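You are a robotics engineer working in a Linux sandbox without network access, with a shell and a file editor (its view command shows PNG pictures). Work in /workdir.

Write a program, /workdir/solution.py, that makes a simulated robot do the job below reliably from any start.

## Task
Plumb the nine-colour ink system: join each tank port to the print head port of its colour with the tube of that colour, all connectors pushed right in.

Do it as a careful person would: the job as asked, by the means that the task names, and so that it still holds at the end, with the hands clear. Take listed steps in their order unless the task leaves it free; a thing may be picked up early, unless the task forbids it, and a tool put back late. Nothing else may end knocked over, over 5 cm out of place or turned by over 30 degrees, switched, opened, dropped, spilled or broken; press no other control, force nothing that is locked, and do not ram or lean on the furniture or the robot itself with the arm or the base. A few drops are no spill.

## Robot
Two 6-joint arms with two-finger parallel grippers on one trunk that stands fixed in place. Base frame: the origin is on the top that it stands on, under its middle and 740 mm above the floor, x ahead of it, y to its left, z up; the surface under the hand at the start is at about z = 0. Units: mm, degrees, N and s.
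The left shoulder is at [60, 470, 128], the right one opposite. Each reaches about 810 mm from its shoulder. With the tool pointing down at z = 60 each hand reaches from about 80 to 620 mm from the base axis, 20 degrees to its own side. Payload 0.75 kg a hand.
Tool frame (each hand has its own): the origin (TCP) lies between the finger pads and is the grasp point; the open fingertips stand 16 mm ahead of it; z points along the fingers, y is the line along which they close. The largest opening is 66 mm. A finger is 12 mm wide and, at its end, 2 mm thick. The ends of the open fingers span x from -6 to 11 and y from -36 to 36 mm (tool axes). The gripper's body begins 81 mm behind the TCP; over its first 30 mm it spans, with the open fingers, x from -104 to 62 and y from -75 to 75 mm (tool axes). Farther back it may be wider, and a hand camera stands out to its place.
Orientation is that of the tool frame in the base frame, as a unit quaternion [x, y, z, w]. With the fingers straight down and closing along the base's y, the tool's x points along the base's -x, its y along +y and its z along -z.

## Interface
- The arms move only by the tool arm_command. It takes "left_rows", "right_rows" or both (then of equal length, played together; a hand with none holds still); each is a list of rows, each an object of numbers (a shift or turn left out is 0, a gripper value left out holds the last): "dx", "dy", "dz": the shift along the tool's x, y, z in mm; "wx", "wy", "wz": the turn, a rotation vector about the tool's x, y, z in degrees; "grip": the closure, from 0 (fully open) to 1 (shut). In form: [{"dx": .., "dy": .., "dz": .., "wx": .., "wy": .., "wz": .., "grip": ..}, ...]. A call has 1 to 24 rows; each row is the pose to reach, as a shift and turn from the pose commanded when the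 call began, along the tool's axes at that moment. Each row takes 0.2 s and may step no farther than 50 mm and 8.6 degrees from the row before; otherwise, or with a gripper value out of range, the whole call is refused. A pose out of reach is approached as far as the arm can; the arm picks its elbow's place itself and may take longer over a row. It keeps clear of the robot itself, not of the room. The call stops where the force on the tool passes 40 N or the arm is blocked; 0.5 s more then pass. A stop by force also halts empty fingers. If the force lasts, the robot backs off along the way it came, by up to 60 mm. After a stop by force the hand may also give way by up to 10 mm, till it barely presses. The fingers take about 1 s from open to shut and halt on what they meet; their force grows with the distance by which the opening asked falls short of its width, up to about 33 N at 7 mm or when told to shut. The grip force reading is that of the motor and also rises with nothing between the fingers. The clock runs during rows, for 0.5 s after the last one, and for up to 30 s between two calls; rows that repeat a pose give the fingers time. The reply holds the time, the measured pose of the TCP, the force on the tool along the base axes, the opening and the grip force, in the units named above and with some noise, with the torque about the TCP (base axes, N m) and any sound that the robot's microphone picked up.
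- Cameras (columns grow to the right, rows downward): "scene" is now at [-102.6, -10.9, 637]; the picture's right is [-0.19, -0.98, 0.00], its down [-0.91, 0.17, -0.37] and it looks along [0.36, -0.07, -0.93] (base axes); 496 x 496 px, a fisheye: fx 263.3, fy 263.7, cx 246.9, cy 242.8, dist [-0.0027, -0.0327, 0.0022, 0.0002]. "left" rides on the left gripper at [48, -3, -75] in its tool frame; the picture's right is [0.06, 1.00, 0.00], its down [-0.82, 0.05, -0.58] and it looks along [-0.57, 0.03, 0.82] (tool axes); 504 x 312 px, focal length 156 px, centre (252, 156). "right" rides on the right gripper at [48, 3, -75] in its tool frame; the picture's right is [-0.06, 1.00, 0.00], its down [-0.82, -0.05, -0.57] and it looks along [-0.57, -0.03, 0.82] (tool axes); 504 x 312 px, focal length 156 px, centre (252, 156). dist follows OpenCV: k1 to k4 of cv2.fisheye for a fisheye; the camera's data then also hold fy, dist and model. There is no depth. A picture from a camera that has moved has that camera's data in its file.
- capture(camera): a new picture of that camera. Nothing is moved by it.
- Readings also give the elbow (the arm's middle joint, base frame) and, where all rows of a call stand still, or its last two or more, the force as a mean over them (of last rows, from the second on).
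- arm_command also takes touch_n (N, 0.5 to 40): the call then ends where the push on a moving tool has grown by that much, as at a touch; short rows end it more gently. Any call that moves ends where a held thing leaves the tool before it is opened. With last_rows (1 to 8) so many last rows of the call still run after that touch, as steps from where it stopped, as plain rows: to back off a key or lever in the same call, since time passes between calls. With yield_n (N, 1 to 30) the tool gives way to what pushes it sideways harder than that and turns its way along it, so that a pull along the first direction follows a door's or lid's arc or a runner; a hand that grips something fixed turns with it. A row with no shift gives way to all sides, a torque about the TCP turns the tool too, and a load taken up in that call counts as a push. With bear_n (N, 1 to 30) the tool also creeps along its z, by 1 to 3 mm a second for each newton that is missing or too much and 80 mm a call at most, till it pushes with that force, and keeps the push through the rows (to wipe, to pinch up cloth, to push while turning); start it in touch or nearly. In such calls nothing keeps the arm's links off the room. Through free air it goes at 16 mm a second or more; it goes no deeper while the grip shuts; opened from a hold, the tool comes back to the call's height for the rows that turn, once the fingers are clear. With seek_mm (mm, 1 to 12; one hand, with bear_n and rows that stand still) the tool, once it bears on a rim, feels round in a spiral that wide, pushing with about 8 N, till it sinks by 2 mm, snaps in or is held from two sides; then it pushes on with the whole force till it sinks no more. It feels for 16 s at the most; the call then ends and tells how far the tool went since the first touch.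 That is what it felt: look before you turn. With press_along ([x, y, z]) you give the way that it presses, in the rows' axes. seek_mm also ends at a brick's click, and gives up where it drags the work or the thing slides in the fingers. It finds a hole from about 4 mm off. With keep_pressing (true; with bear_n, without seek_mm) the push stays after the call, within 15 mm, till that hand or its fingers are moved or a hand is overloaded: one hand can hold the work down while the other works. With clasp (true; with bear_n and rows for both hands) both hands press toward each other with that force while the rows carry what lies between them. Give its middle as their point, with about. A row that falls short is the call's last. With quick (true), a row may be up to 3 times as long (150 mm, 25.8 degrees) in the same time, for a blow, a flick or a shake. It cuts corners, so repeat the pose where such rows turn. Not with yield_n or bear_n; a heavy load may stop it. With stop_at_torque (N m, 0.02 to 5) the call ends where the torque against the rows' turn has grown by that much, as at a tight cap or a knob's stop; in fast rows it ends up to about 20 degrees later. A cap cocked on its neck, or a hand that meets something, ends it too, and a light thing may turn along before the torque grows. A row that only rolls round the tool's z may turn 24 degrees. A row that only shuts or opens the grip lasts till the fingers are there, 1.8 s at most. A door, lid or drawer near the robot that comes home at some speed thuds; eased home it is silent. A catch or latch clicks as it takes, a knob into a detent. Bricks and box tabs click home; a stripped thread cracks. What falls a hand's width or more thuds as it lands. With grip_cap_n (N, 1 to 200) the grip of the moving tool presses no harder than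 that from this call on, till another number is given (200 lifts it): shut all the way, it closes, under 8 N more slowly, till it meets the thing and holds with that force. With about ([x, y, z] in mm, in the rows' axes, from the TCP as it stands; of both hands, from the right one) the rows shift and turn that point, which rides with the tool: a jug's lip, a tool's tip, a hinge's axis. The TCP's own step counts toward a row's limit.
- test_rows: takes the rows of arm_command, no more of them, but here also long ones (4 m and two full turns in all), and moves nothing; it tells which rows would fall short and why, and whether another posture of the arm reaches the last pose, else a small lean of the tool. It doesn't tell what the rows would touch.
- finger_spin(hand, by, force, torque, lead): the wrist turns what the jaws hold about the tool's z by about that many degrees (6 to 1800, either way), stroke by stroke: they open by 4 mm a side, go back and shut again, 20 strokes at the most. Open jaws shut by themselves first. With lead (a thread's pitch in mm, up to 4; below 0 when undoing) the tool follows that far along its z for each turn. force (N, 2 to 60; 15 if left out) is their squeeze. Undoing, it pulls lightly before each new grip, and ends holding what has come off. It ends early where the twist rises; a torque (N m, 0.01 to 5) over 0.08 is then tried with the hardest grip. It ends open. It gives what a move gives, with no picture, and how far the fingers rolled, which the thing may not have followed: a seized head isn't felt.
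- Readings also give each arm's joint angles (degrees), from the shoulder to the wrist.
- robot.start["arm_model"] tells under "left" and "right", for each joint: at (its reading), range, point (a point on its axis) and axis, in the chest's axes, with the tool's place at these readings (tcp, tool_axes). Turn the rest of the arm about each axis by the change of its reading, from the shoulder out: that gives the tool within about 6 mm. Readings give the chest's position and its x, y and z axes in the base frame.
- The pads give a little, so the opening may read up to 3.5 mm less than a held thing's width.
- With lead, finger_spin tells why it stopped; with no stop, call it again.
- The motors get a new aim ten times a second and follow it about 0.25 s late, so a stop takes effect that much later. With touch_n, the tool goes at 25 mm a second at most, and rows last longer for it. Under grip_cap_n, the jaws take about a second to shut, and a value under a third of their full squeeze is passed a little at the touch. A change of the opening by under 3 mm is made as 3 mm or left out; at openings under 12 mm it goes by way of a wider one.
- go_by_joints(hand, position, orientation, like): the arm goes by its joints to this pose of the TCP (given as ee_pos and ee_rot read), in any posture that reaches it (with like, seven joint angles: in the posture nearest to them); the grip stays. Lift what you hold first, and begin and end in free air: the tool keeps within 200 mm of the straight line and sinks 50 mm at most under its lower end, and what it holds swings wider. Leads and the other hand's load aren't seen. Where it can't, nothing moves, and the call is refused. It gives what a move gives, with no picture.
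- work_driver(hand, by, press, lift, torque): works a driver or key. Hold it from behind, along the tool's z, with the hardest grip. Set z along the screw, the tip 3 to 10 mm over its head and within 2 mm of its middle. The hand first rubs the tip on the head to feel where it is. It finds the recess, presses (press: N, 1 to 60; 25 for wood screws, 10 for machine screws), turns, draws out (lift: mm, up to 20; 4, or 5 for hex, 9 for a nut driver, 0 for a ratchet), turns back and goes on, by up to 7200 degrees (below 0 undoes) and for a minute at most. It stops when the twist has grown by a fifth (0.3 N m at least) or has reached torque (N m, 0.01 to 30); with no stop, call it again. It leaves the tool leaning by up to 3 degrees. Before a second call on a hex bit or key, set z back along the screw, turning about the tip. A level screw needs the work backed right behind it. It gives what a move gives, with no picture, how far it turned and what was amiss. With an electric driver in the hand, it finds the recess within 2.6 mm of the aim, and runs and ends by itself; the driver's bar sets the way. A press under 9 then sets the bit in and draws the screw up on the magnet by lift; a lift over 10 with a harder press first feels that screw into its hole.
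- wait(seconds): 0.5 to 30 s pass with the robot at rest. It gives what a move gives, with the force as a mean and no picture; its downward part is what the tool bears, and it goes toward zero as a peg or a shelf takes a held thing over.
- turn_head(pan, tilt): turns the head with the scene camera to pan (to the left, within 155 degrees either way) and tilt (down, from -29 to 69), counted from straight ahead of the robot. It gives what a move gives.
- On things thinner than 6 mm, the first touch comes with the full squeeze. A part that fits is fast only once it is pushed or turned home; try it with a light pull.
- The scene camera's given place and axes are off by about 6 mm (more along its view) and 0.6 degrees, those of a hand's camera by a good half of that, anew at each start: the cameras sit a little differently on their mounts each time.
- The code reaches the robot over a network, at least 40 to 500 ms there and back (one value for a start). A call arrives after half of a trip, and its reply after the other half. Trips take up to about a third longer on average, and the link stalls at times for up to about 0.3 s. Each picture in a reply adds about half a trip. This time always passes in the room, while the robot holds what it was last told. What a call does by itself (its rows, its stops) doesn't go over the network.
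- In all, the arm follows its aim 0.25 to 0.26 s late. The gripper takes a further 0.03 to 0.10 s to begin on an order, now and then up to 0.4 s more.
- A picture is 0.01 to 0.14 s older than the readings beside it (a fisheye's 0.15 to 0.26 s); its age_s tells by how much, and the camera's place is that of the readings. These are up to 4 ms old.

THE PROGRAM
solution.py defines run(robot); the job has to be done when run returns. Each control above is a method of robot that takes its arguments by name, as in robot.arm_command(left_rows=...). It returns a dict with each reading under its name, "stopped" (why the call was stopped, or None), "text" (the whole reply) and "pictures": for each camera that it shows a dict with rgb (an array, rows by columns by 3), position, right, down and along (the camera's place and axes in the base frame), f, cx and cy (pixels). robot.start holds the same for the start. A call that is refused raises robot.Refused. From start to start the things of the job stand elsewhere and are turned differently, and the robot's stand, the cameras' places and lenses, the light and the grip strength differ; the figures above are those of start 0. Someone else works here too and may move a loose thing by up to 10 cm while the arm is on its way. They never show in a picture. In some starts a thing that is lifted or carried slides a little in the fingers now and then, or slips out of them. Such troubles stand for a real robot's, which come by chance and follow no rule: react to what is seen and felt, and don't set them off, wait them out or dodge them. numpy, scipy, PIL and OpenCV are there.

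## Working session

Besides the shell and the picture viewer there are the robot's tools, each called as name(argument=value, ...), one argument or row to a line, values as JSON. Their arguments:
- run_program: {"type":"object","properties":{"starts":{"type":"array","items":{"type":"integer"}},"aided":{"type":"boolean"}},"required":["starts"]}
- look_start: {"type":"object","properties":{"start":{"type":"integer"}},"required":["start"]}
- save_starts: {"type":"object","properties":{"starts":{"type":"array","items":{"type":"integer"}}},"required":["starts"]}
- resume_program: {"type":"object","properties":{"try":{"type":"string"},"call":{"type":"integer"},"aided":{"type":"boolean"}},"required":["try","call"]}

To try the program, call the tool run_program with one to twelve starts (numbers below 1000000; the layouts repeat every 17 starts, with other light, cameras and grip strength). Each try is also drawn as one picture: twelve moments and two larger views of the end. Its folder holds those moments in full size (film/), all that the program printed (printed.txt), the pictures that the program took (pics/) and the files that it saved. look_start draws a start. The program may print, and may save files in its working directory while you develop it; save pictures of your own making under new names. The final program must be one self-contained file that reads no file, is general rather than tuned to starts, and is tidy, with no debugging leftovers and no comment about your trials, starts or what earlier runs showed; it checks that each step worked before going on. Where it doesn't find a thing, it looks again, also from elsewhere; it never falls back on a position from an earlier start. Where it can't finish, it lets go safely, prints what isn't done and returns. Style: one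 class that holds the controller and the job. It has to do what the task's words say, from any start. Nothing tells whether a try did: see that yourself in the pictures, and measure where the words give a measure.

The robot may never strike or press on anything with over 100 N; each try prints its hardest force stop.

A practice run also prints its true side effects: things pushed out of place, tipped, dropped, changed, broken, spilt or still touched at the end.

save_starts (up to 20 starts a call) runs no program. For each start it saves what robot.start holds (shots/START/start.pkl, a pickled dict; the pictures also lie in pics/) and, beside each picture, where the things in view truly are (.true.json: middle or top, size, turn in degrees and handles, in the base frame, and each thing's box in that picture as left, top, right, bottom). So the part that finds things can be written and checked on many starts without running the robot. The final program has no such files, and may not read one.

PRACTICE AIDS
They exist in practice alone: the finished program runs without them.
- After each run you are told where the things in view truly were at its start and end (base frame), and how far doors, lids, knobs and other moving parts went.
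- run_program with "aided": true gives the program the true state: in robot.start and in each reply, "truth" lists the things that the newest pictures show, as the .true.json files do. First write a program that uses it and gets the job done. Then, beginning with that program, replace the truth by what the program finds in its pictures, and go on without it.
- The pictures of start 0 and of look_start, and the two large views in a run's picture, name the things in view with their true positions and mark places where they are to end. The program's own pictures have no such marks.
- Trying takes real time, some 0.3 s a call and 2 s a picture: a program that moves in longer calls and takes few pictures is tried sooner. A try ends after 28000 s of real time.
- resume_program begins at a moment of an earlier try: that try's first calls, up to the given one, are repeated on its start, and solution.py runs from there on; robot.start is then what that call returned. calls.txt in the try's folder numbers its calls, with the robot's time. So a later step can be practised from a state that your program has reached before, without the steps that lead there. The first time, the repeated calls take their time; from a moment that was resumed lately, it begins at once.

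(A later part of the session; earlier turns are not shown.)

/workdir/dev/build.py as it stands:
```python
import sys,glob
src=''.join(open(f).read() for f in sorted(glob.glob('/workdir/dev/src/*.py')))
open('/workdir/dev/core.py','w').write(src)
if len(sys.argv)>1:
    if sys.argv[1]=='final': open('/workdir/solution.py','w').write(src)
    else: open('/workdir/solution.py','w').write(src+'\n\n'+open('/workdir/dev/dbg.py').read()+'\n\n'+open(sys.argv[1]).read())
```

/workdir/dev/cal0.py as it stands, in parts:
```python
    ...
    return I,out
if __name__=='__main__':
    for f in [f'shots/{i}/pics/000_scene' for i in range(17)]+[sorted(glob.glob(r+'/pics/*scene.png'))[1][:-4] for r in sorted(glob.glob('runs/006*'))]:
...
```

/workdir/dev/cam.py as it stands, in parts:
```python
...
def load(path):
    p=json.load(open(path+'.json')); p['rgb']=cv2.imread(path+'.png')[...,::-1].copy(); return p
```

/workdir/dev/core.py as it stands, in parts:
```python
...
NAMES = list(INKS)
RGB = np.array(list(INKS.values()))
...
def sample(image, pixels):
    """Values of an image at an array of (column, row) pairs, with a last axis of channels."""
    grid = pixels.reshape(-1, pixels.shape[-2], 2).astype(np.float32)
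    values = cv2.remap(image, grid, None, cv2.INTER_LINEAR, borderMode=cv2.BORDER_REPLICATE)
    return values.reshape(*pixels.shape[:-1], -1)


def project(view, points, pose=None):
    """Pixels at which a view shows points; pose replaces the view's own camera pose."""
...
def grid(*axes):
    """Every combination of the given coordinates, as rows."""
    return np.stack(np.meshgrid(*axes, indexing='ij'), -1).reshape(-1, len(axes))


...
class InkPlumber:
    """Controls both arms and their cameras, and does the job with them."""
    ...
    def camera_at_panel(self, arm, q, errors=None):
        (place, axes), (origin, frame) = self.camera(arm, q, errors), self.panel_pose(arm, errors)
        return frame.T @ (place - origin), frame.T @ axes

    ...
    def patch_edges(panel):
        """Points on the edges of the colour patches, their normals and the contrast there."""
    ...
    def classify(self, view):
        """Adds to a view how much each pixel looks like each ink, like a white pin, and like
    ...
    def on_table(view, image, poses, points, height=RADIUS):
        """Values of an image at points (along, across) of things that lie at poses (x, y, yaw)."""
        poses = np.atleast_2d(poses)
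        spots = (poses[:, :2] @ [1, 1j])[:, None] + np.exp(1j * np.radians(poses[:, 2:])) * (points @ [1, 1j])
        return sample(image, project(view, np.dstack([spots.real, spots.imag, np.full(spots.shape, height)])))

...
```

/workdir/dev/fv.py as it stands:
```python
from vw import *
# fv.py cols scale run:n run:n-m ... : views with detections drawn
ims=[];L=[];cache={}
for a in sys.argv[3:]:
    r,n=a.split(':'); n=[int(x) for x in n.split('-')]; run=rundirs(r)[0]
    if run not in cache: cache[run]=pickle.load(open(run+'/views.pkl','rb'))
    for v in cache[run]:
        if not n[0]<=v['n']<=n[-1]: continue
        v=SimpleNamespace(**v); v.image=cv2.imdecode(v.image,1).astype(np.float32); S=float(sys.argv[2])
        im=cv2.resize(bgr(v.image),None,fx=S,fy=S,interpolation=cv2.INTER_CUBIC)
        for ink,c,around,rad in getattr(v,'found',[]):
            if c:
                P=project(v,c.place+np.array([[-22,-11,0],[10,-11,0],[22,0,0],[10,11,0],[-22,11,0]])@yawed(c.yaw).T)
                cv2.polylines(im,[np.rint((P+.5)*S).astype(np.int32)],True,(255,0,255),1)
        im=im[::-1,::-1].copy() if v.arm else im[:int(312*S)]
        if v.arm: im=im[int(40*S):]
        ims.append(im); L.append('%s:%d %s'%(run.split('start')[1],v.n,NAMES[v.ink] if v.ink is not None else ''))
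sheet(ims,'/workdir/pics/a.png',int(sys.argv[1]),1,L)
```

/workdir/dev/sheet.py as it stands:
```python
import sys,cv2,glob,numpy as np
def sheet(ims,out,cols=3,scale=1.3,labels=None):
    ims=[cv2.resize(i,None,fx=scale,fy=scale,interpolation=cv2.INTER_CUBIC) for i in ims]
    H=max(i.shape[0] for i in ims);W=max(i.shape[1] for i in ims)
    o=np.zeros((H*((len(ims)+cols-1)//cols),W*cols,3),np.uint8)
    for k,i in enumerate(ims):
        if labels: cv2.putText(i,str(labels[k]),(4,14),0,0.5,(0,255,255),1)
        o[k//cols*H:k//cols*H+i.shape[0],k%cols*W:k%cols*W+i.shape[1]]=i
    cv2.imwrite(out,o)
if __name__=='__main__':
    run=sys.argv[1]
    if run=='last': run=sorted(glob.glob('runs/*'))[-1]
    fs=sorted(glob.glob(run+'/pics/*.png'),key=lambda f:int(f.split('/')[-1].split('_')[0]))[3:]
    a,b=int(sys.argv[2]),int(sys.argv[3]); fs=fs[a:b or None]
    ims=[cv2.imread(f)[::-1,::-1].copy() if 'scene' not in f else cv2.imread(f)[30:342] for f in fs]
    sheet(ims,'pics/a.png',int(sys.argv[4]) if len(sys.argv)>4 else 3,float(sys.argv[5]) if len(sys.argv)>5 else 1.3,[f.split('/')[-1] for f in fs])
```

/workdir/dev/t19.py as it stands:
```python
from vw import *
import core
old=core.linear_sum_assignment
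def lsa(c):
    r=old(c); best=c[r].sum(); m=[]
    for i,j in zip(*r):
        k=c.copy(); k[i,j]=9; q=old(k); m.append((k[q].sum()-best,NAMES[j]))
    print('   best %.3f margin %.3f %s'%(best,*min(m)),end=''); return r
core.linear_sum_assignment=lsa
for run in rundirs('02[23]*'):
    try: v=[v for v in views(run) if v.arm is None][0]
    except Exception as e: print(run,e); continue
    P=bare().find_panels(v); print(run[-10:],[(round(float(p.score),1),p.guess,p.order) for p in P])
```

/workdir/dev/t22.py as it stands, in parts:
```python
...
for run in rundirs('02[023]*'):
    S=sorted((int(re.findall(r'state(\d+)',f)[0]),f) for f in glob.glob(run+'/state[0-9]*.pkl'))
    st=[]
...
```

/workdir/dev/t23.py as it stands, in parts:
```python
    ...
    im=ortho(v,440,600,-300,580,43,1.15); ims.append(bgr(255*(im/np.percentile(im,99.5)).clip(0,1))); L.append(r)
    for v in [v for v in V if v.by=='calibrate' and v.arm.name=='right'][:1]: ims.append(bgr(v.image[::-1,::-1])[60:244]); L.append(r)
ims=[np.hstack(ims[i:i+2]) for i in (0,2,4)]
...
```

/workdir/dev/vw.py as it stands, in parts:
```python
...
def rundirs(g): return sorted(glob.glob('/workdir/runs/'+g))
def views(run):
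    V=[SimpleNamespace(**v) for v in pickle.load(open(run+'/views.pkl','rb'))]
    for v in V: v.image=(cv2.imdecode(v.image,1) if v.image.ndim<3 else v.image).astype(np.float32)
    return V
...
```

```bash
cd /workdir/dev; ls ../runs/023_start15 ../runs/023_start15/film; cat vw.py; cat ../runs/023_start15/printed.txt | head -40; ls ../shots/9 ../shots/9/pics
```

```text
../runs/023_start15:
calls.txt
film
film.png
notes.txt
pics
printed.txt
rec.pkl
solution.py
state.pkl
state122.pkl
state194.pkl
state219.pkl
state339.pkl
state363.pkl
state416.pkl
state443.pkl
state45.pkl
state468.pkl
state493.pkl
state520.pkl
state544.pkl
state588.pkl
state614.pkl
state674.pkl
state70.pkl
state702.pkl
state729.pkl
state941.pkl
state96.pkl
views.pkl

../runs/023_start15/film:
00_0s.png
01_52s.png
02_109s.png
03_177s.png
04_284s.png
05_436s.png
06_661s.png
07_815s.png
08_1007s.png
09_1242s.png
10_1528s.png
11_1811s.png
import sys,pickle,glob; sys.path.insert(0,'/workdir/dev')
from core import *
from sheet import sheet
np.set_printoptions(precision=1,suppress=True,linewidth=220)
def rundirs(g): return sorted(glob.glob('/workdir/runs/'+g))
def views(run):
    V=[SimpleNamespace(**v) for v in pickle.load(open(run+'/views.pkl','rb'))]
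    for v in V: v.image=(cv2.imdecode(v.image,1) if v.image.ndim<3 else v.image).astype(np.float32)
    return V
def plumber(run):
    d=InkPlumber.__new__(InkPlumber)
    for f in sorted(glob.glob(run+'/state*.pkl'),key=lambda f:-int(f.split('state')[-1][:-4] or 1e6)):
        try: vars(d).update(pickle.load(open(f,'rb'))[0]); return d
        except EOFError: pass
def ortho(v,x0,x1,y0,y1,z=7,s=1):
    X,Y=np.meshgrid(np.arange(x1,x0,-1/s),np.arange(y1,y0,-1/s),indexing='ij')
    return sample(v.image,project(v,np.dstack([X,Y,X*0+z])))
def bgr(i): return np.clip(i,0,255).astype(np.uint8)[...,::-1].copy()
def up(v): return bgr(v.image[::-1,::-1] if v.arm else v.image[60:372])

def recs(run):
    f=open(run+'/rec.pkl','rb'); R=[]
    while True:
        try: R.append(SimpleNamespace(**pickle.load(f)))
        except EOFError: return R
def bare(s=0):
    return InkPlumber(SimpleNamespace(start=pickle.load(open('/workdir/shots/%d/start.pkl'%s,'rb'))))
Not done: the red tube is not in its tank port; its connector has slid back in the fingers
../shots/9:
pics
start.pkl

../shots/9/pics:
000_left.json
000_left.png
000_left.true.json
000_right.json
000_right.png
000_right.true.json
000_scene.json
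000_scene.png
000_scene.true.json
```

View /workdir/runs/023_start15/film.png

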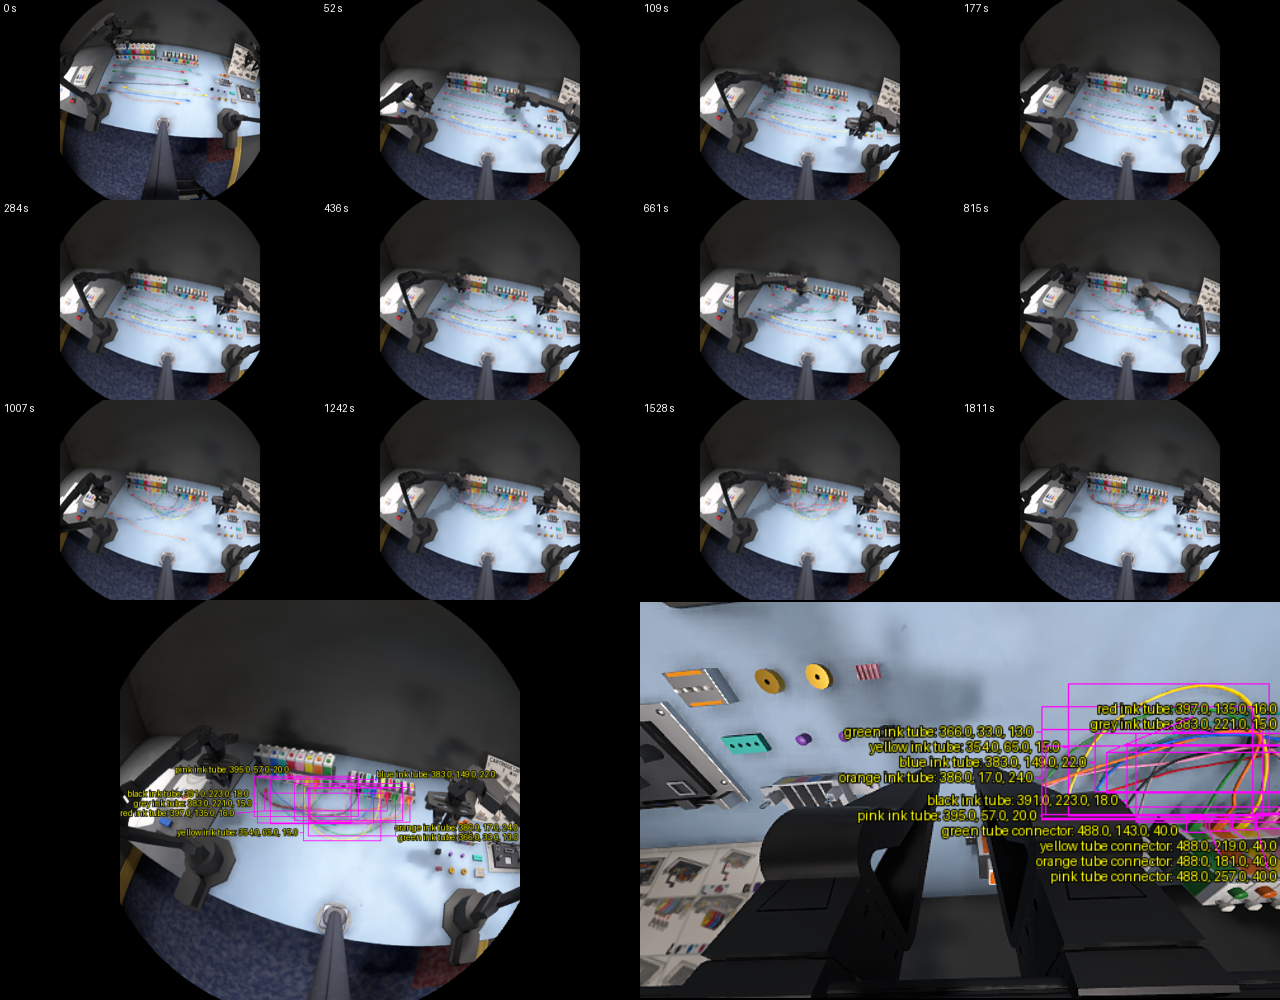

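```bash
cd /workdir/dev; python3 t19.py; cat ../shots/9/pics/000_scene.true.json | head -c 2500
```

```text
   best 0.057 margin 0.024 grey   best 0.065 margin 0.025 grey022_start0 [(22.3, array([510., 304.,   0.]), [0, 1, 2, 3, 4, 5, 6, 7, 8]), (19.4, array([506., -84.,   0.]), [1, 0, 3, 2, 6, 4, 8, 5, 7])]
   best 0.141 margin 0.020 black   best 0.128 margin 0.023 black022_start1 [(18.0, array([510., 304.,   0.]), [0, 1, 2, 3, 4, 5, 6, 7, 8]), (16.6, array([504., -80.,   0.]), [1, 0, 3, 2, 6, 4, 8, 5, 7])]
   best 0.135 margin 0.020 black   best 0.111 margin 0.023 black022_start2 [(18.8, array([516., 316.,   0.]), [0, 1, 2, 3, 4, 5, 6, 7, 8]), (17.1, array([514., -72.,   0.]), [1, 0, 3, 2, 6, 4, 8, 5, 7])]
   best 0.102 margin 0.025 black   best 0.057 margin 0.027 black022_start4 [(20.0, array([508., 298.,   0.]), [0, 1, 2, 3, 4, 5, 6, 7, 8]), (19.7, array([504., -78.,   0.]), [1, 0, 3, 2, 6, 4, 8, 5, 7])]
   best 0.135 margin 0.024 black   best 0.130 margin 0.022 black022_start5 [(19.0, array([498., 298.,   0.]), [0, 1, 2, 3, 4, 5, 6, 7, 8]), (17.9, array([498., -80.,   0.]), [1, 0, 3, 2, 6, 4, 8, 5, 7])]
   best 0.105 margin 0.023 black   best 0.094 margin 0.024 grey022_start6 [(19.5, array([498., 308.,   0.]), [0, 1, 2, 3, 4, 5, 6, 7, 8]), (19.1, array([492., -68.,   0.]), [1, 0, 3, 2, 6, 4, 8, 5, 7])]
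   best 0.057 margin 0.024 grey   best 0.065 margin 0.025 grey023_start0 [(22.3, array([510., 304.,   0.]), [0, 1, 2, 3, 4, 5, 6, 7, 8]), (19.4, array([506., -84.,   0.]), [1, 0, 3, 2, 6, 4, 8, 5, 7])]
   best 0.055 margin 0.026 black   best 0.060 margin 0.026 grey23_start11 [(22.3, array([520., 310.,   0.]), [0, 1, 2, 3, 4, 5, 6, 7, 8]), (20.6, array([512., -74.,   0.]), [1, 0, 3, 2, 6, 4, 8, 5, 7])]
   best 0.059 margin 0.027 black   best 0.068 margin 0.027 black23_start13 [(21.4, array([496., 302.,   0.]), [0, 1, 2, 3, 4, 5, 6, 7, 8]), (19.6, array([488., -78.,   0.]), [1, 0, 3, 2, 6, 4, 8, 5, 7])]
   best 0.058 margin 0.027 grey   best 0.093 margin 0.025 grey23_start15 [(20.9, array([490., 300.,   0.]), [0, 1, 2, 3, 4, 5, 6, 7, 8]), (18.7, array([490., -74.,   0.]), [1, 0, 3, 2, 6, 4, 8, 5, 7])]
   best 0.135 margin 0.024 black   best 0.137 margin 0.022 black023_start5 [(18.9, array([498., 298.,   0.]), [0, 1, 2, 3, 4, 5, 6, 7, 8]), (17.6, array([498., -80.,   0.]), [1, 0, 3, 2, 6, 4, 8, 5, 7])]
   best 0.110 margin 0.024 black   best 0.093 margin 0.024 black023_start6 [(19.6, array([498., 310.,   0.]), [0, 1, 2, 3, 4, 5, 6, 7, 8]), (19.0, array([492., -70.,   0.]), [1, 0, 3, 2, 6, 4, 8, 5, 7])]
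   best 0.043 margin 0.024 black   best 0.059 margin 0.026 grey023_start7 [(21.8, array([488., 350.,   0.]), [0, 1, 2, 3, 4, 5, 6, 7, 8]), (20.3, array([488., -22.,   0.]), [1, 0, 3, 2, 6, 4, 8, 5, 7])]
   best 0.066 margin 0.027 grey   best 0.067 margin 0.023 black023_start9 [(22.0, array([504., 304.,   0.]), [0, 1, 2, 3, 4, 5, 6, 7, 8]), (20.5, array([ 502., -114.,    0.]), [0, 3, 2, 6, 4, 8, 5, 7, 1])]
{"time_s": 0.0, "things": [{"name": "yellow ink tube", "centre": [173.0, 125.0, 3.0], "corners": [[182.0, 401.0, 6.0], [182.0, 401.0, 6.0], [163.0, -151.0, 6.0], [163.0, -151.0, 6.0]], "top_z": 7.0, "box": [129, 252, 326, 292]}, {"name": "yellow tube connector", "centre": [182.0, 418.0, 6.0], "size": [14.0, 14.0, 36.0], "yaw": -2.0, "tilt": 90, "foot_top_z": [-3.0, 16.0], "box": [120, 249, 129, 255]}, {"name": "yellow tube connector", "centre": [164.0, -168.0, 6.0], "size": [14.0, 14.0, 36.0], "yaw": 1.0, "tilt": 90, "foot_top_z": [-3.0, 16.0], "box": [324, 289, 339, 296]}, {"name": "blue ink tube", "centre": [204.0, 189.0, 3.0], "corners": [[228.0, 464.0, 6.0], [228.0, 464.0, 6.0], [205.0, -85.0, 6.0], [205.0, -85.0, 6.0]], "top_z": 7.0, "box": [118, 235, 303, 274]}, {"name": "blue tube connector", "centre": [229.0, 481.0, 6.0], "size": [14.0, 14.0, 36.0], "yaw": -6.0, "tilt": 90, "foot_top_z": [-3.0, 16.0]}, {"name": "blue tube connector", "centre": [209.0, -101.0, 6.0], "size": [14.0, 14.0, 36.0], "yaw": 13.0, "tilt": 90, "foot_top_z": [-3.0, 16.0], "box": [301, 270, 315, 276]}, {"name": "orange ink tube", "centre": [267.0, 97.0, 3.0], "corners": [[268.0, -179.0, 6.0], [266.0, 373.0, 6.0], [266.0, 373.0, 6.0], [268.0, -179.0, 6.0]], "top_z": 7.0, "box": [147, 229, 336, 258]}, {"name": "orange tube connector", "centre": [266.0, 390.0, 6.0], "size": [14.0, 14.0, 36.0],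 "yaw": 0.0, "tilt": 90, "foot_top_z": [-3.0, 16.0]}, {"name": "orange tube connector", "centre": [268.0, -196.0, 6.0], "size": [14.0, 14.0, 36.0], "yaw": 0.0, "tilt": 90, "foot_top_z": [-3.0, 16.0], "box": [336, 254, 349, 261]}, {"name": "black ink tube", "centre": [345.0, 197.0, 3.0], "corners": [[391.0, 469.0, 6.0], [391.0, 469.0, 6.0], [299.0, -75.0, 6.0], [299.0, -75.0, 6.0]], "top_z": 7.0, "box": [135, 192, 301, 243]}, {"name": "black tube connector", "centre": [394.0, 486.0, 6.0], "size": [14.0, 14.0, 36.0], "yaw": -10.0, "tilt": 90, "foot_top_z": [-3.0, 16.0]}, {"name": "black tube connector", "centre": [296.0, -92.0, 6.0], "size": [14.0, 14.0, 36.0], "yaw": -8.0, "tilt": 90, "foot_top_z": [-3.0, 16.0], "box": [300, 240, 313, 247]}, {"name": "pink ink tube", "centre": [317.0, 110.0, 3.0], "corners": [[315.0, -166.0, 6.0], [317.0, 386.0, 6.0], [317.0, 386.0, 6.0], [315.0, -166.0, 6.0]], "top_z": 7.0, "box": [150, 214, 332, 243]}, {"name": "pink tube connector", "centre": [317.0, 403.0, 6.0], "size": [14.0, 14.0, 36.0], "yaw": 0.0, "tilt": 90, "foot_top_z": [-3.0, 16.0]}, {"name": "pin
```

```bash
cd /workdir/dev; python3 build.py; cat > t24.py <<'EOF'
from vw import *
import re
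def state(run):
    f=sorted(glob.glob(run+'/state[0-9]*.pkl'),key=lambda f:int(re.findall(r'state(\d+)',f)[0]))[0]
    d=InkPlumber.__new__(InkPlumber); vars(d).update(pickle.load(open(f,'rb'))[0]); return d
if __name__=='__main__':
  for run in rundirs('02[23]*'):
    try: V=[v for v in views(run) if v.by=='calibrate']; d=state(run)
    except Exception as e: print(run,e); continue
    for arm in d.arms:
        fits=np.zeros((11,9)); cnt=np.zeros((11,1))
        pts,nor,_=d.patch_edges(arm.panel); pts=pts[80:100]+np.outer(5-np.arange(11),[0,arm.panel.pitch,0])[:,None]; nor=nor[80:100]
        C=np.log(1.05/(RGB+.05)); S=[]
        for v in V:
            if v.arm.name!=arm.name: continue
            pose=d.camera_at_panel(arm,v.q)
            logs=np.log(cv2.GaussianBlur(v.image,(0,0),.7)+6)
            px=project(v,pts,pose); ok=(np.abs(px-v.centre)<v.centre-4).all(-1)&((pts-pose[0])@pose[1][:,2]>30)
            o,i=(sample(logs,project(v,pts+k*nor,pose)) for k in (2,-2.5))
            m=4*(((o-i)[:,:,None]-C)**2).sum(-1)/(C**2).sum(-1)
            fits+=(np.exp(-m)*ok[...,None]).sum(1); cnt+=ok.sum(1)[:,None]
        f=fits/(cnt+5)
        out=[]
        for s in range(3):
            r,c=linear_sum_assignment(-f[s:s+9]); out.append((round(float(f[s:s+9][r,c].sum()),2),''.join(map(str,c))))
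        print(run[-10:],arm.name[0],out,'ends',np.round(100*f[[0,1,9,10]].max(1)),cnt[[0,1,9,10],0])
EOF
python3 t24.py
```

```text
022_start0 l [(4.17, '801234567'), (4.4, '012345678'), (3.91, '123456780')] ends [ 8. 64. 28. 15.] [120. 128. 100. 100.]
022_start0 r [(3.84, '710326485'), (4.16, '103264857'), (3.89, '032648571')] ends [10. 30. 35.  4.] [100. 100. 140. 129.]
022_start1 l [(2.66, '801234567'), (2.75, '012345678'), (2.51, '123456780')] ends [ 6. 32. 24.  9.] [120. 129. 100. 100.]
022_start1 r [(3.16, '710326485'), (3.4, '103264857'), (3.15, '032648571')] ends [ 5. 26. 26.  1.] [100. 100. 140. 129.]
022_start2 l [(2.51, '801234567'), (2.59, '012345678'), (2.41, '123456780')] ends [ 6. 28. 27. 11.] [120. 129. 100. 100.]
022_start2 r [(3.37, '710326485'), (3.6, '103264857'), (3.34, '032648571')] ends [ 5. 27. 25.  3.] [100. 100. 140. 130.]
022_start4 l [(2.92, '801234567'), (3.03, '012345678'), (2.74, '123456780')] ends [ 7. 37. 23. 15.] [120. 129. 100. 100.]
022_start4 r [(3.79, '710326485'), (4.14, '103264857'), (3.87, '032648571')] ends [ 7. 30. 38.  3.] [100. 100. 140. 129.]
022_start5 l [(3.38, '801234567'), (3.51, '012345678'), (3.16, '123456780')] ends [ 8. 48. 19. 13.] [120. 128. 100. 100.]
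022_start5 r [(2.5, '710326485'), (2.65, '103264857'), (2.46, '032648571')] ends [ 7. 21. 18.  3.] [100. 100. 140. 130.]
022_start6 l [(2.97, '801234567'), (3.08, '012345678'), (2.69, '123456780')] ends [ 7. 43. 22.  5.] [120. 129. 100. 100.]
022_start6 r [(3.53, '710326485'), (3.83, '103264857'), (3.56, '032648571')] ends [ 6. 29. 33.  2.] [100. 100. 140. 129.]
023_start0 l [(4.17, '801234567'), (4.39, '012345678'), (3.92, '123456780')] ends [11. 63. 27. 15.] [120. 128. 100. 100.]
023_start0 r [(3.86, '710326485'), (4.18, '103264857'), (3.91, '032648571')] ends [ 9. 30. 35.  4.] [100. 100. 140. 129.]
23_start11 l [(3.43, '801234567'), (3.52, '012345678'), (3.17, '123456780')] ends [ 9. 42. 15.  7.] [120. 128. 100. 100.]
23_start11 r [(3.59, '710326485'), (3.81, '103264857'), (3.58, '032648571')] ends [ 8. 26. 25.  3.] [100. 100. 140. 129.]
23_start13 l [(3.68, '801234567'), (3.8, '012345678'), (3.38, '123456780')] ends [14. 52. 16.  9.] [120. 129. 100. 100.]
23_start13 r [(3.59, '710326485'), (3.91, '103264857'), (3.64, '032648571')] ends [ 8. 29. 35.  2.] [100. 100. 140. 130.]
23_start15 l [(3.06, '801234567'), (3.14, '012345678'), (2.79, '123456780')] ends [20. 45. 21. 10.] [120. 129. 100. 100.]
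23_start15 r [(2.34, '710326485'), (2.51, '103264857'), (2.39, '032648571')] ends [ 9. 15. 20.  3.] [100. 100. 140. 131.]
023_start5 l [(3.37, '801234567'), (3.51, '012345678'), (3.17, '123456780')] ends [ 8. 47. 17. 13.] [120. 128. 100. 100.]
023_start5 r [(2.51, '710326485'), (2.66, '103264857'), (2.48, '032648571')] ends [ 6. 21. 18.  3.] [100. 100. 140. 130.]
023_start6 l [(2.98, '801234567'), (3.08, '012345678'), (2.69, '123456780')] ends [ 6. 45. 23.  6.] [120. 129. 100. 100.]
023_start6 r [(3.53, '710326485'), (3.83, '103264857'), (3.56, '032648571')] ends [ 9. 29. 32.  2.] [100. 100. 140. 128.]
023_start7 l [(2.97, '801234567'), (3.06, '012345678'), (2.8, '123456780')] ends [14. 33. 23. 11.] [120. 128. 100. 100.]
023_start7 r [(3.9, '710326485'), (4.22, '103264857'), (3.95, '032648571')] ends [ 8. 31. 35.  5.] [100. 100. 140. 130.]
023_start9 l [(3.96, '801234567'), (4.13, '012345678'), (3.77, '123456780')] ends [10. 48. 22. 12.] [120. 130. 100. 100.]
023_start9 r [(3.64, '103264857'), (3.51, '032648571'), (3.27, '326485710')] ends [18. 27.  4.  3.] [100. 100. 140. 131.]
```

```bash
cd /workdir/dev; cat > t25.py <<'EOF'
from t24 import *
for run in rundirs('02[23]*'):
    if run[-10:] in('022_start0','022_start5','022_start6'): continue
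    V=[v for v in views(run) if v.by=='calibrate']; d=state(run)
    for arm in d.arms:
        pts,nor,_=d.patch_edges(arm.panel); pts=pts[80:100]+np.outer(5-np.arange(11),[0,arm.panel.pitch,0])[:,None]; nor=nor[80:100]
        C=np.log(1.05/(RGB+.05)); S=[]; H=[]
        a=np.linspace(0,2*np.pi,20,endpoint=False); circ=np.c_[0*a,np.cos(a),np.sin(a)]; mid=np.c_[np.zeros(11),(5-np.arange(11))*arm.panel.pitch,np.full(11,40.)][:,None]
        for v in V:
            if v.arm.name!=arm.name: continue
            pose=d.camera_at_panel(arm,v.q)
            logs=np.log(cv2.GaussianBlur(v.image,(0,0),.7)+6)
            px=project(v,pts,pose); ok=(np.abs(px-v.centre)<v.centre-4).all(-1)&((pts-pose[0])@pose[1][:,2]>30)
            o,i=(sample(logs,project(v,pts+k*nor,pose)) for k in (2,-3))
            S.append(np.where(ok[...,None],o-i,np.nan))
            r,h=(sample(np.log(v.image+6),project(v,mid+k*circ,pose)).mean(-1) for k in (4,1))
            H.append(np.where(ok.all(1),np.tanh(r-h).mean(1),np.nan))
        S=np.nanmedian(np.concatenate(S,1),1); H=np.nanmean(H,0)
        m=((S[:,None]-C)**2).sum(-1)/(C**2).sum(-1)
        out=[]
        for s in range(3):
            r,c=linear_sum_assignment(m[s:s+9]); out.append((round(float(m[s:s+9][r,c].sum()),2),''.join(map(str,c))))
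        print(run[-10:],arm.name[0],out,np.round(100*S.mean(1)).astype(int),np.round(100*H).astype(int))
EOF
python3 t25.py 2>&1 | grep -v -i warn
```

```text
022_start1 l [(3.36, '081234567'), (3.31, '812345670'), (4.06, '123456780')] [ 0 77 26 48 50 66 11 22  8  4  0] [ 1  0 34 21 43 32 43 30 15  6  2]
022_start1 r [(3.01, '710326485'), (2.28, '103264857'), (2.62, '032648571')] [ 1  5 89 47 62 35 74 72  8 41 -3] [-3 21 -1 45 48 68 52 51 33 27  5]
022_start2 l [(3.45, '081234567'), (3.26, '812345670'), (3.94, '123456780')] [ 0 72 26 49 50 63 12 21  5 16  4] [ 5 -3 21 20 46 28 43 23 11  9  2]
022_start2 r [(2.67, '710326485'), (1.98, '103264857'), (2.38, '032648571')] [ 1  9 93 50 63 37 80 78  9 39 -1] [ 1 23  0 57 51 69 56 50 39 26 -3]
022_start4 l [(3.02, '081234567'), (2.85, '012345678'), (3.56, '123456780')] [ 0 85 27 51 52 71 12 25 14 11  7] [11 -2 39 16 45 31 52 31  9  6 -3]
022_start4 r [(2.29, '710326485'), (1.47, '103264857'), (2.08, '032648571')] [  2  14 100  54  72  40  84  84   8  49  -2] [ 1 30  5 52 61 76 56 53 33 57 -1]
023_start0 l [(2.36, '801234567'), (2.21, '012345678'), (3.15, '123456780')] [  1 130  35  70  68  87  15  32   5  10   2] [-8 39 53 50 73 69 64 56 36 24 -3]
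023_start0 r [(2.42, '710326485'), (1.63, '103264857'), (2.01, '032648571')] [  1   8 110  56  70  41  81  80   9  47  -1] [11 32  8 70 63 77 60 44 39 53 -7]
23_start11 l [(2.41, '801234567'), (2.38, '012345678'), (3.24, '123456780')] [ 1 98 30 62 60 79 13 31 21  3  0] [ 3 10 27 23 66 50 65 49 20 21  2]
23_start11 r [(2.52, '710326485'), (1.82, '103264857'), (2.2, '032648571')] [ 2  8 83 50 67 40 82 84 11 39 -1] [ 5 24  2 56 58 72 61 59 35 32  3]
23_start13 l [(2.6, '801234567'), (2.52, '012345678'), (3.42, '123456780')] [  1 110  31  65  59  80  14  29   8   6   1] [ 3 16 50 40 62 55 71 51 29  9  3]
23_start13 r [(2.46, '710326485'), (1.67, '103264857'), (2.14, '032648571')] [  2  10 101  54  66  38  76  77  10  47  -1] [ 7 38  4 61 53 79 61 39 34 67 -8]
23_start15 l [(2.83, '801234567'), (2.68, '012345678'), (3.54, '123456780')] [  3 100  27  52  54  72  12  23  18  13   1] [ 1  6 33 27 49 37 48 37 20  9 -1]
23_start15 r [(3.6, '071326485'), (3.04, '013264857'), (3.12, '132648570')] [ 4  5 46 37 53 27 63 60  4 31 -2] [ -1   8  -1  29  30  40  27  25  18  27 -15]
023_start5 l [(2.86, '801234567'), (2.68, '012345678'), (3.48, '123456780')] [-1 98 32 59 55 72 14 27  9 10  4] [-15  12  45  37  67  58  71  59  27  18  -2]
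023_start5 r [(3.54, '710326485'), (2.92, '103264857'), (3.2, '132648570')] [ 0  7 68 39 52 27 65 64  7 32 -3] [ 5 15 -5 31 34 50 37 30 26 15 -1]
023_start6 l [(3.18, '801234567'), (2.91, '012345678'), (3.73, '123456780')] [ 0 93 29 50 52 69 12 25  4 19  0] [-10   4  29  17  50  35  55  47  15  10  -2]
023_start6 r [(2.74, '710326485'), (1.95, '103264857'), (2.41, '032648571')] [  1   9 107  50  67  37  77  76   6  47  -2] [ 3 34 18 61 46 69 56 43 36 37 -3]
023_start7 l [(3.04, '081234567'), (2.91, '012345678'), (3.66, '123456780')] [ 1 83 28 41 54 76 12 29 12 10  2] [ 0 -1 46 14 46 32 51 45 13  4  2]
023_start7 r [(2.27, '710326485'), (1.46, '103264857'), (1.99, '032648571')] [  0  12 123  57  72  40  89  83   8  45  -1] [-2 33  7 69 65 74 63 53 37 55 -7]
023_start9 l [(2.45, '801234567'), (2.39, '012345678'), (3.29, '123456780')] [  1 107  34  72  65  85  15  30   7   4   0] [ 4 16 54 47 74 55 75 50 39 30  0]
023_start9 r [(2.65, '013264857'), (2.68, '132648570'), (2.89, '326485710')] [ 3  5 41 70 36 81 86 12 45  0  0] [17 11 35 47 75 58 60 75 32 11  0]
```

```bash
cd /workdir/dev; cat > t25.py <<'EOF'
from t24 import *
for run in rundirs('02[23]*'):
    if run[-10:] in('022_start0','022_start5','022_start6'): continue
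    V=[v for v in views(run) if v.by=='calibrate']; d=state(run)
    for arm in d.arms:
      res=[]
      for mode in range(3):
        fits=np.zeros((11,9)); cnt=np.zeros((11,1))
        pts,nor,_=d.patch_edges(arm.panel); pts=pts[80:100]+np.outer(5-np.arange(11),[0,arm.panel.pitch,0])[:,None]; nor=nor[80:100]
        C=np.log(1.05/(RGB+.05)); S=[]
        for v in V:
            if v.arm.name!=arm.name: continue
            pose=d.camera_at_panel(arm,v.q)
            logs=np.log(cv2.GaussianBlur(v.image,(0,0),.7)+6)
            px=project(v,pts,pose); ok=(np.abs(px-v.centre)<v.centre-4).all(-1)&((pts-pose[0])@pose[1][:,2]>30)
            w=np.linalg.norm(project(v,pts+nor,pose)-px,axis=-1)**(2 if mode else 0)*ok
            o,i=(sample(logs,project(v,pts+k*nor,pose)) for k in (2,-2.5))
            m=4*(((o-i)[:,:,None]-C)**2).sum(-1)/(C**2).sum(-1)
            if mode==2: m=m/2
            fits+=(np.exp(-m)*w[...,None]).sum(1); cnt+=w.sum(1)[:,None]
        f=fits/(cnt+1)
        out=[]
        for s in range(3):
            r,c=linear_sum_assignment(-f[s:s+9]); out.append((round(float(f[s:s+9][r,c].sum()),2),''.join(map(str,c))))
        o=sorted(out,reverse=True); res.append('%s %.2f'%(o[0][1],o[0][0]-o[1][0]))
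      print(run[-10:],arm.name[0],res,np.round(100*f[[0,1,9,10]].max(1)))
EOF
python3 t25.py 2>&1 | grep -v -i warn
```

```text
022_start1 l ['012345678 0.10', '012345678 0.08', '012345678 0.12'] [15. 56. 32. 18.]
022_start1 r ['103264857 0.24', '103264857 0.18', '103264857 0.22'] [15. 35. 35. 11.]
022_start2 l ['012345678 0.08', '012345678 0.07', '012345678 0.11'] [16. 42. 34. 23.]
022_start2 r ['103264857 0.23', '103264857 0.19', '103264857 0.22'] [15. 36. 36. 12.]
022_start4 l ['012345678 0.11', '012345678 0.08', '012345678 0.13'] [18. 60. 32. 27.]
022_start4 r ['103264857 0.28', '103264857 0.25', '103264857 0.28'] [18. 39. 45. 12.]
023_start0 l ['012345678 0.23', '012345678 0.18', '012345678 0.20'] [20. 74. 35. 23.]
023_start0 r ['103264857 0.28', '103264857 0.25', '103264857 0.27'] [20. 38. 47. 13.]
23_start11 l ['012345678 0.08', '012345678 0.06', '012345678 0.07'] [20. 51. 25. 17.]
23_start11 r ['103264857 0.22', '103264857 0.20', '103264857 0.19'] [20. 35. 36. 12.]
23_start13 l ['012345678 0.12', '012345678 0.11', '012345678 0.12'] [19. 66. 28. 18.]
23_start13 r ['103264857 0.28', '103264857 0.24', '103264857 0.24'] [21. 36. 49. 12.]
23_start15 l ['012345678 0.09', '012345678 0.07', '012345678 0.08'] [28. 63. 30. 20.]
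23_start15 r ['103264857 0.12', '103264857 0.12', '103264857 0.16'] [23. 27. 37. 13.]
023_start5 l ['012345678 0.15', '012345678 0.12', '012345678 0.17'] [16. 64. 30. 24.]
023_start5 r ['103264857 0.16', '103264857 0.13', '103264857 0.18'] [16. 32. 31. 11.]
023_start6 l ['012345678 0.11', '012345678 0.09', '012345678 0.13'] [17. 62. 30. 16.]
023_start6 r ['103264857 0.29', '103264857 0.21', '103264857 0.23'] [19. 37. 37. 12.]
023_start7 l ['012345678 0.09', '012345678 0.08', '012345678 0.11'] [19. 54. 31. 23.]
023_start7 r ['103264857 0.28', '103264857 0.24', '103264857 0.28'] [17. 39. 43. 15.]
023_start9 l ['012345678 0.18', '012345678 0.17', '012345678 0.18'] [19. 61. 34. 20.]
023_start9 r ['103264857 0.14', '103264857 0.10', '103264857 0.09'] [26. 35. 17. 12.]
```

```bash
cd /workdir/dev; cat > t26.py <<'EOF'
from t24 import *
import subprocess
R=[]
for run in rundirs('02[23]*'):
    if run[-10:] in('022_start0','022_start5','022_start6'): continue
    V=views(run); d=state(run); prev=None
    for v in V:
        f=getattr(v,'found',[])
        if v.by=='look_down' and len(f)==1 and f[0][1] and f[0][1].score>.55:
            ink,c=f[0][:2]; d.classify(v)
            al=np.arange(-36,23,2.)
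            T=d.on_table(v,v.taken,[*c.place[:2],c.yaw],grid(al,[-15,-13,-11,11,13,15]),6)[0].reshape(len(al),2,3).mean(2)
            m=T.max(0)
            R.append((m.min(),m.max(),run.split('/')[-1],v.n,v.arm.name[0],NAMES[ink],c.score,c.place[:2],c.yaw))
R.sort(key=lambda r:-r[0]); print(len(R))
for r in R[:60]: print('%.2f %.2f %s %d %s %s %.2f %s %d'%r)
EOF
python3 t26.py
```

```text
245
1.00 1.00 023_start9 192 r grey 1.03 [ 426.8 -113.1] -70
1.00 1.00 023_start9 205 r grey 1.09 [ 431.7 -110.9] -68
1.00 1.00 023_start9 761 r grey 0.64 [354.6 -22.1] -121
0.97 1.00 023_start7 601 r grey 0.88 [374.  -61.2] -87
0.97 1.00 023_start7 609 r grey 0.73 [373.8 -63.2] -88
0.97 1.00 023_start7 593 r grey 0.85 [375.  -67.4] -90
0.97 1.00 023_start7 591 r grey 0.79 [373.8 -61.4] -88
0.96 1.00 023_start7 607 r grey 0.74 [374.5 -64.3] -88
0.96 0.97 023_start7 254 r grey 1.09 [373.2 -66.2] -90
0.95 1.00 023_start7 656 r grey 0.92 [373.8 -60.7] -86
0.94 1.00 023_start7 648 r grey 0.94 [373.8 -60.5] -87
0.94 1.00 023_start7 636 r grey 0.75 [373.8 -62.4] -87
0.93 1.00 023_start7 664 r grey 0.68 [373.  -68.2] -88
0.92 1.00 023_start7 611 r grey 0.89 [374.5 -68.9] -88
0.92 1.00 023_start7 654 r grey 0.79 [374.2 -63.7] -87
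0.90 1.00 023_start7 626 r grey 0.82 [373.9 -63.6] -87
0.90 1.00 023_start7 589 r grey 0.68 [373.9 -66.8] -88
0.85 1.00 023_start7 634 r grey 0.82 [373.9 -64.5] -88
0.83 1.00 023_start7 646 r grey 0.80 [374.1 -63.6] -86
0.81 1.00 023_start7 260 r grey 1.03 [373.4 -65.7] -89
0.80 1.00 023_start7 619 r grey 0.83 [373.9 -64.5] -88
0.78 0.91 023_start7 248 r grey 1.13 [373.5 -64.7] -89
0.77 1.00 023_start7 638 r grey 0.86 [374.5 -69. ] -88
0.76 1.00 023_start7 662 r grey 0.80 [374.  -63.6] -87
0.70 1.00 023_start9 985 r grey 0.70 [353.3 -18.8] -112
0.67 1.00 023_start7 599 r grey 0.78 [373.8 -63.5] -88
0.52 0.65 023_start7 666 r grey 0.87 [ 384.3 -358.8] 117
0.50 1.00 023_start9 226 r grey 1.26 [247.5 -38.8] -133
0.34 1.00 023_start6 418 r blue 1.42 [ 220.8 -157.1] -117
0.32 1.00 023_start11 173 r grey 1.39 [ 381.6 -104.1] -87
0.31 1.00 023_start9 1090 l grey 1.37 [387.6 254.4] 88
0.23 1.00 023_start9 1096 l grey 1.34 [387.6 256.5] 86
0.21 0.22 023_start15 235 l red 0.57 [431.8 397.2] 79
0.13 1.00 023_start9 222 r grey 0.75 [541.7  91.6] 80
0.07 0.95 023_start7 319 l yellow 1.48 [206.5 370. ] 98
0.05 0.08 022_start2 355 l orange 1.31 [282.  327.8] 103
0.05 0.16 023_start15 237 l red 1.10 [434.9 407. ] 78
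0.03 0.17 023_start13 199 r green 1.32 [436.1 -57.6] -61
0.02 1.00 023_start7 401 r orange 1.34 [173.6 -64.6] -98
0.02 0.14 023_start5 510 r orange 1.18 [ 168.4 -162.6] -145
0.02 0.12 023_start7 374 l orange 1.33 [270.4 548.6] 82
0.02 0.66 023_start7 461 l black 1.13 [188.3 433. ] 118
0.02 1.00 022_start4 122 l red 1.36 [405.6 409.8] 89
0.02 0.06 023_start15 704 r orange 1.31 [181.1 -39.4] -127
0.01 0.68 023_start9 47 r red 1.44 [ 425.6 -130.2] -91
0.01 0.26 023_start15 846 l red 1.07 [433.  391.6] 14
0.01 0.71 022_start2 126 l red 1.12 [415.5 403.7] 83
0.00 0.11 023_start15 304 l red 1.08 [436.3 401.3] 62
0.00 1.00 023_start13 441 l green 1.42 [319.1 348.9] 98
0.00 0.10 023_start15 676 l orange 1.27 [225.1 467.9] 124
0.00 0.10 023_start15 731 l red 1.21 [435.2 394.3] 58
0.00 0.10 023_start11 500 l yellow 1.43 [186.  459.1] 87
0.00 0.00 023_start15 1002 l red 0.95 [433.8 389.8] 23
0.00 0.28 023_start15 221 l red 1.24 [436.2 408.7] 84
0.00 0.06 022_start1 469 l yellow 1.42 [212.5 446.9] 80
0.00 0.00 022_start1 47 l teal 1.30 [466.1 378.9] 88
0.00 0.84 022_start1 73 r teal 1.47 [ 445.8 -177.9] -90
0.00 0.00 022_start1 98 r red 0.98 [ 425.6 -156. ] -89
0.00 0.01 022_start1 125 l red 1.09 [427.9 410.7] 91
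0.00 0.00 022_start1 150 l grey 1.12 [398.3 368.2] 89
```

```bash
cd /workdir/dev; cat cv.py; python3 fv.py 2 1.6 023_start13:199-201 023_start15:221-223 023_start9:192-194
```

```text
from vw import *
# cv.py cols scale run:n ... : ortho crop round the detection
ims=[];L=[];cache={}
for a in sys.argv[3:]:
    r,n=a.split(':'); n=int(n); run=rundirs(r)[0]
    if run not in cache: cache[run]=pickle.load(open(run+'/views.pkl','rb'))
    v=SimpleNamespace(**[v for v in cache[run] if v['n']==n][0]); v.image=cv2.imdecode(v.image,1).astype(np.float32); S=float(sys.argv[2])
    c=v.found[0][1]
    X,Y=np.meshgrid(np.arange(35,-45,-1/S),np.arange(35,-35,-1/S),indexing='ij')
    im=sample(v.image,project(v,c.place+np.dstack([X,Y,0*X])@yawed(c.yaw).T)); im=bgr(255*(im/np.percentile(im,99.5)).clip(0,1)**.8)
    cv2.rectangle(im,(int(28.5*S),int(28*S)),(int(41.5*S),int(53*S)),(255,0,255),1)
    ims.append(im); L.append('%s:%d %s %.2f'%(run.split('start')[1],n,NAMES[v.ink],c.score))
sheet(ims,'/workdir/pics/a.png',int(sys.argv[1]),1,L)
```

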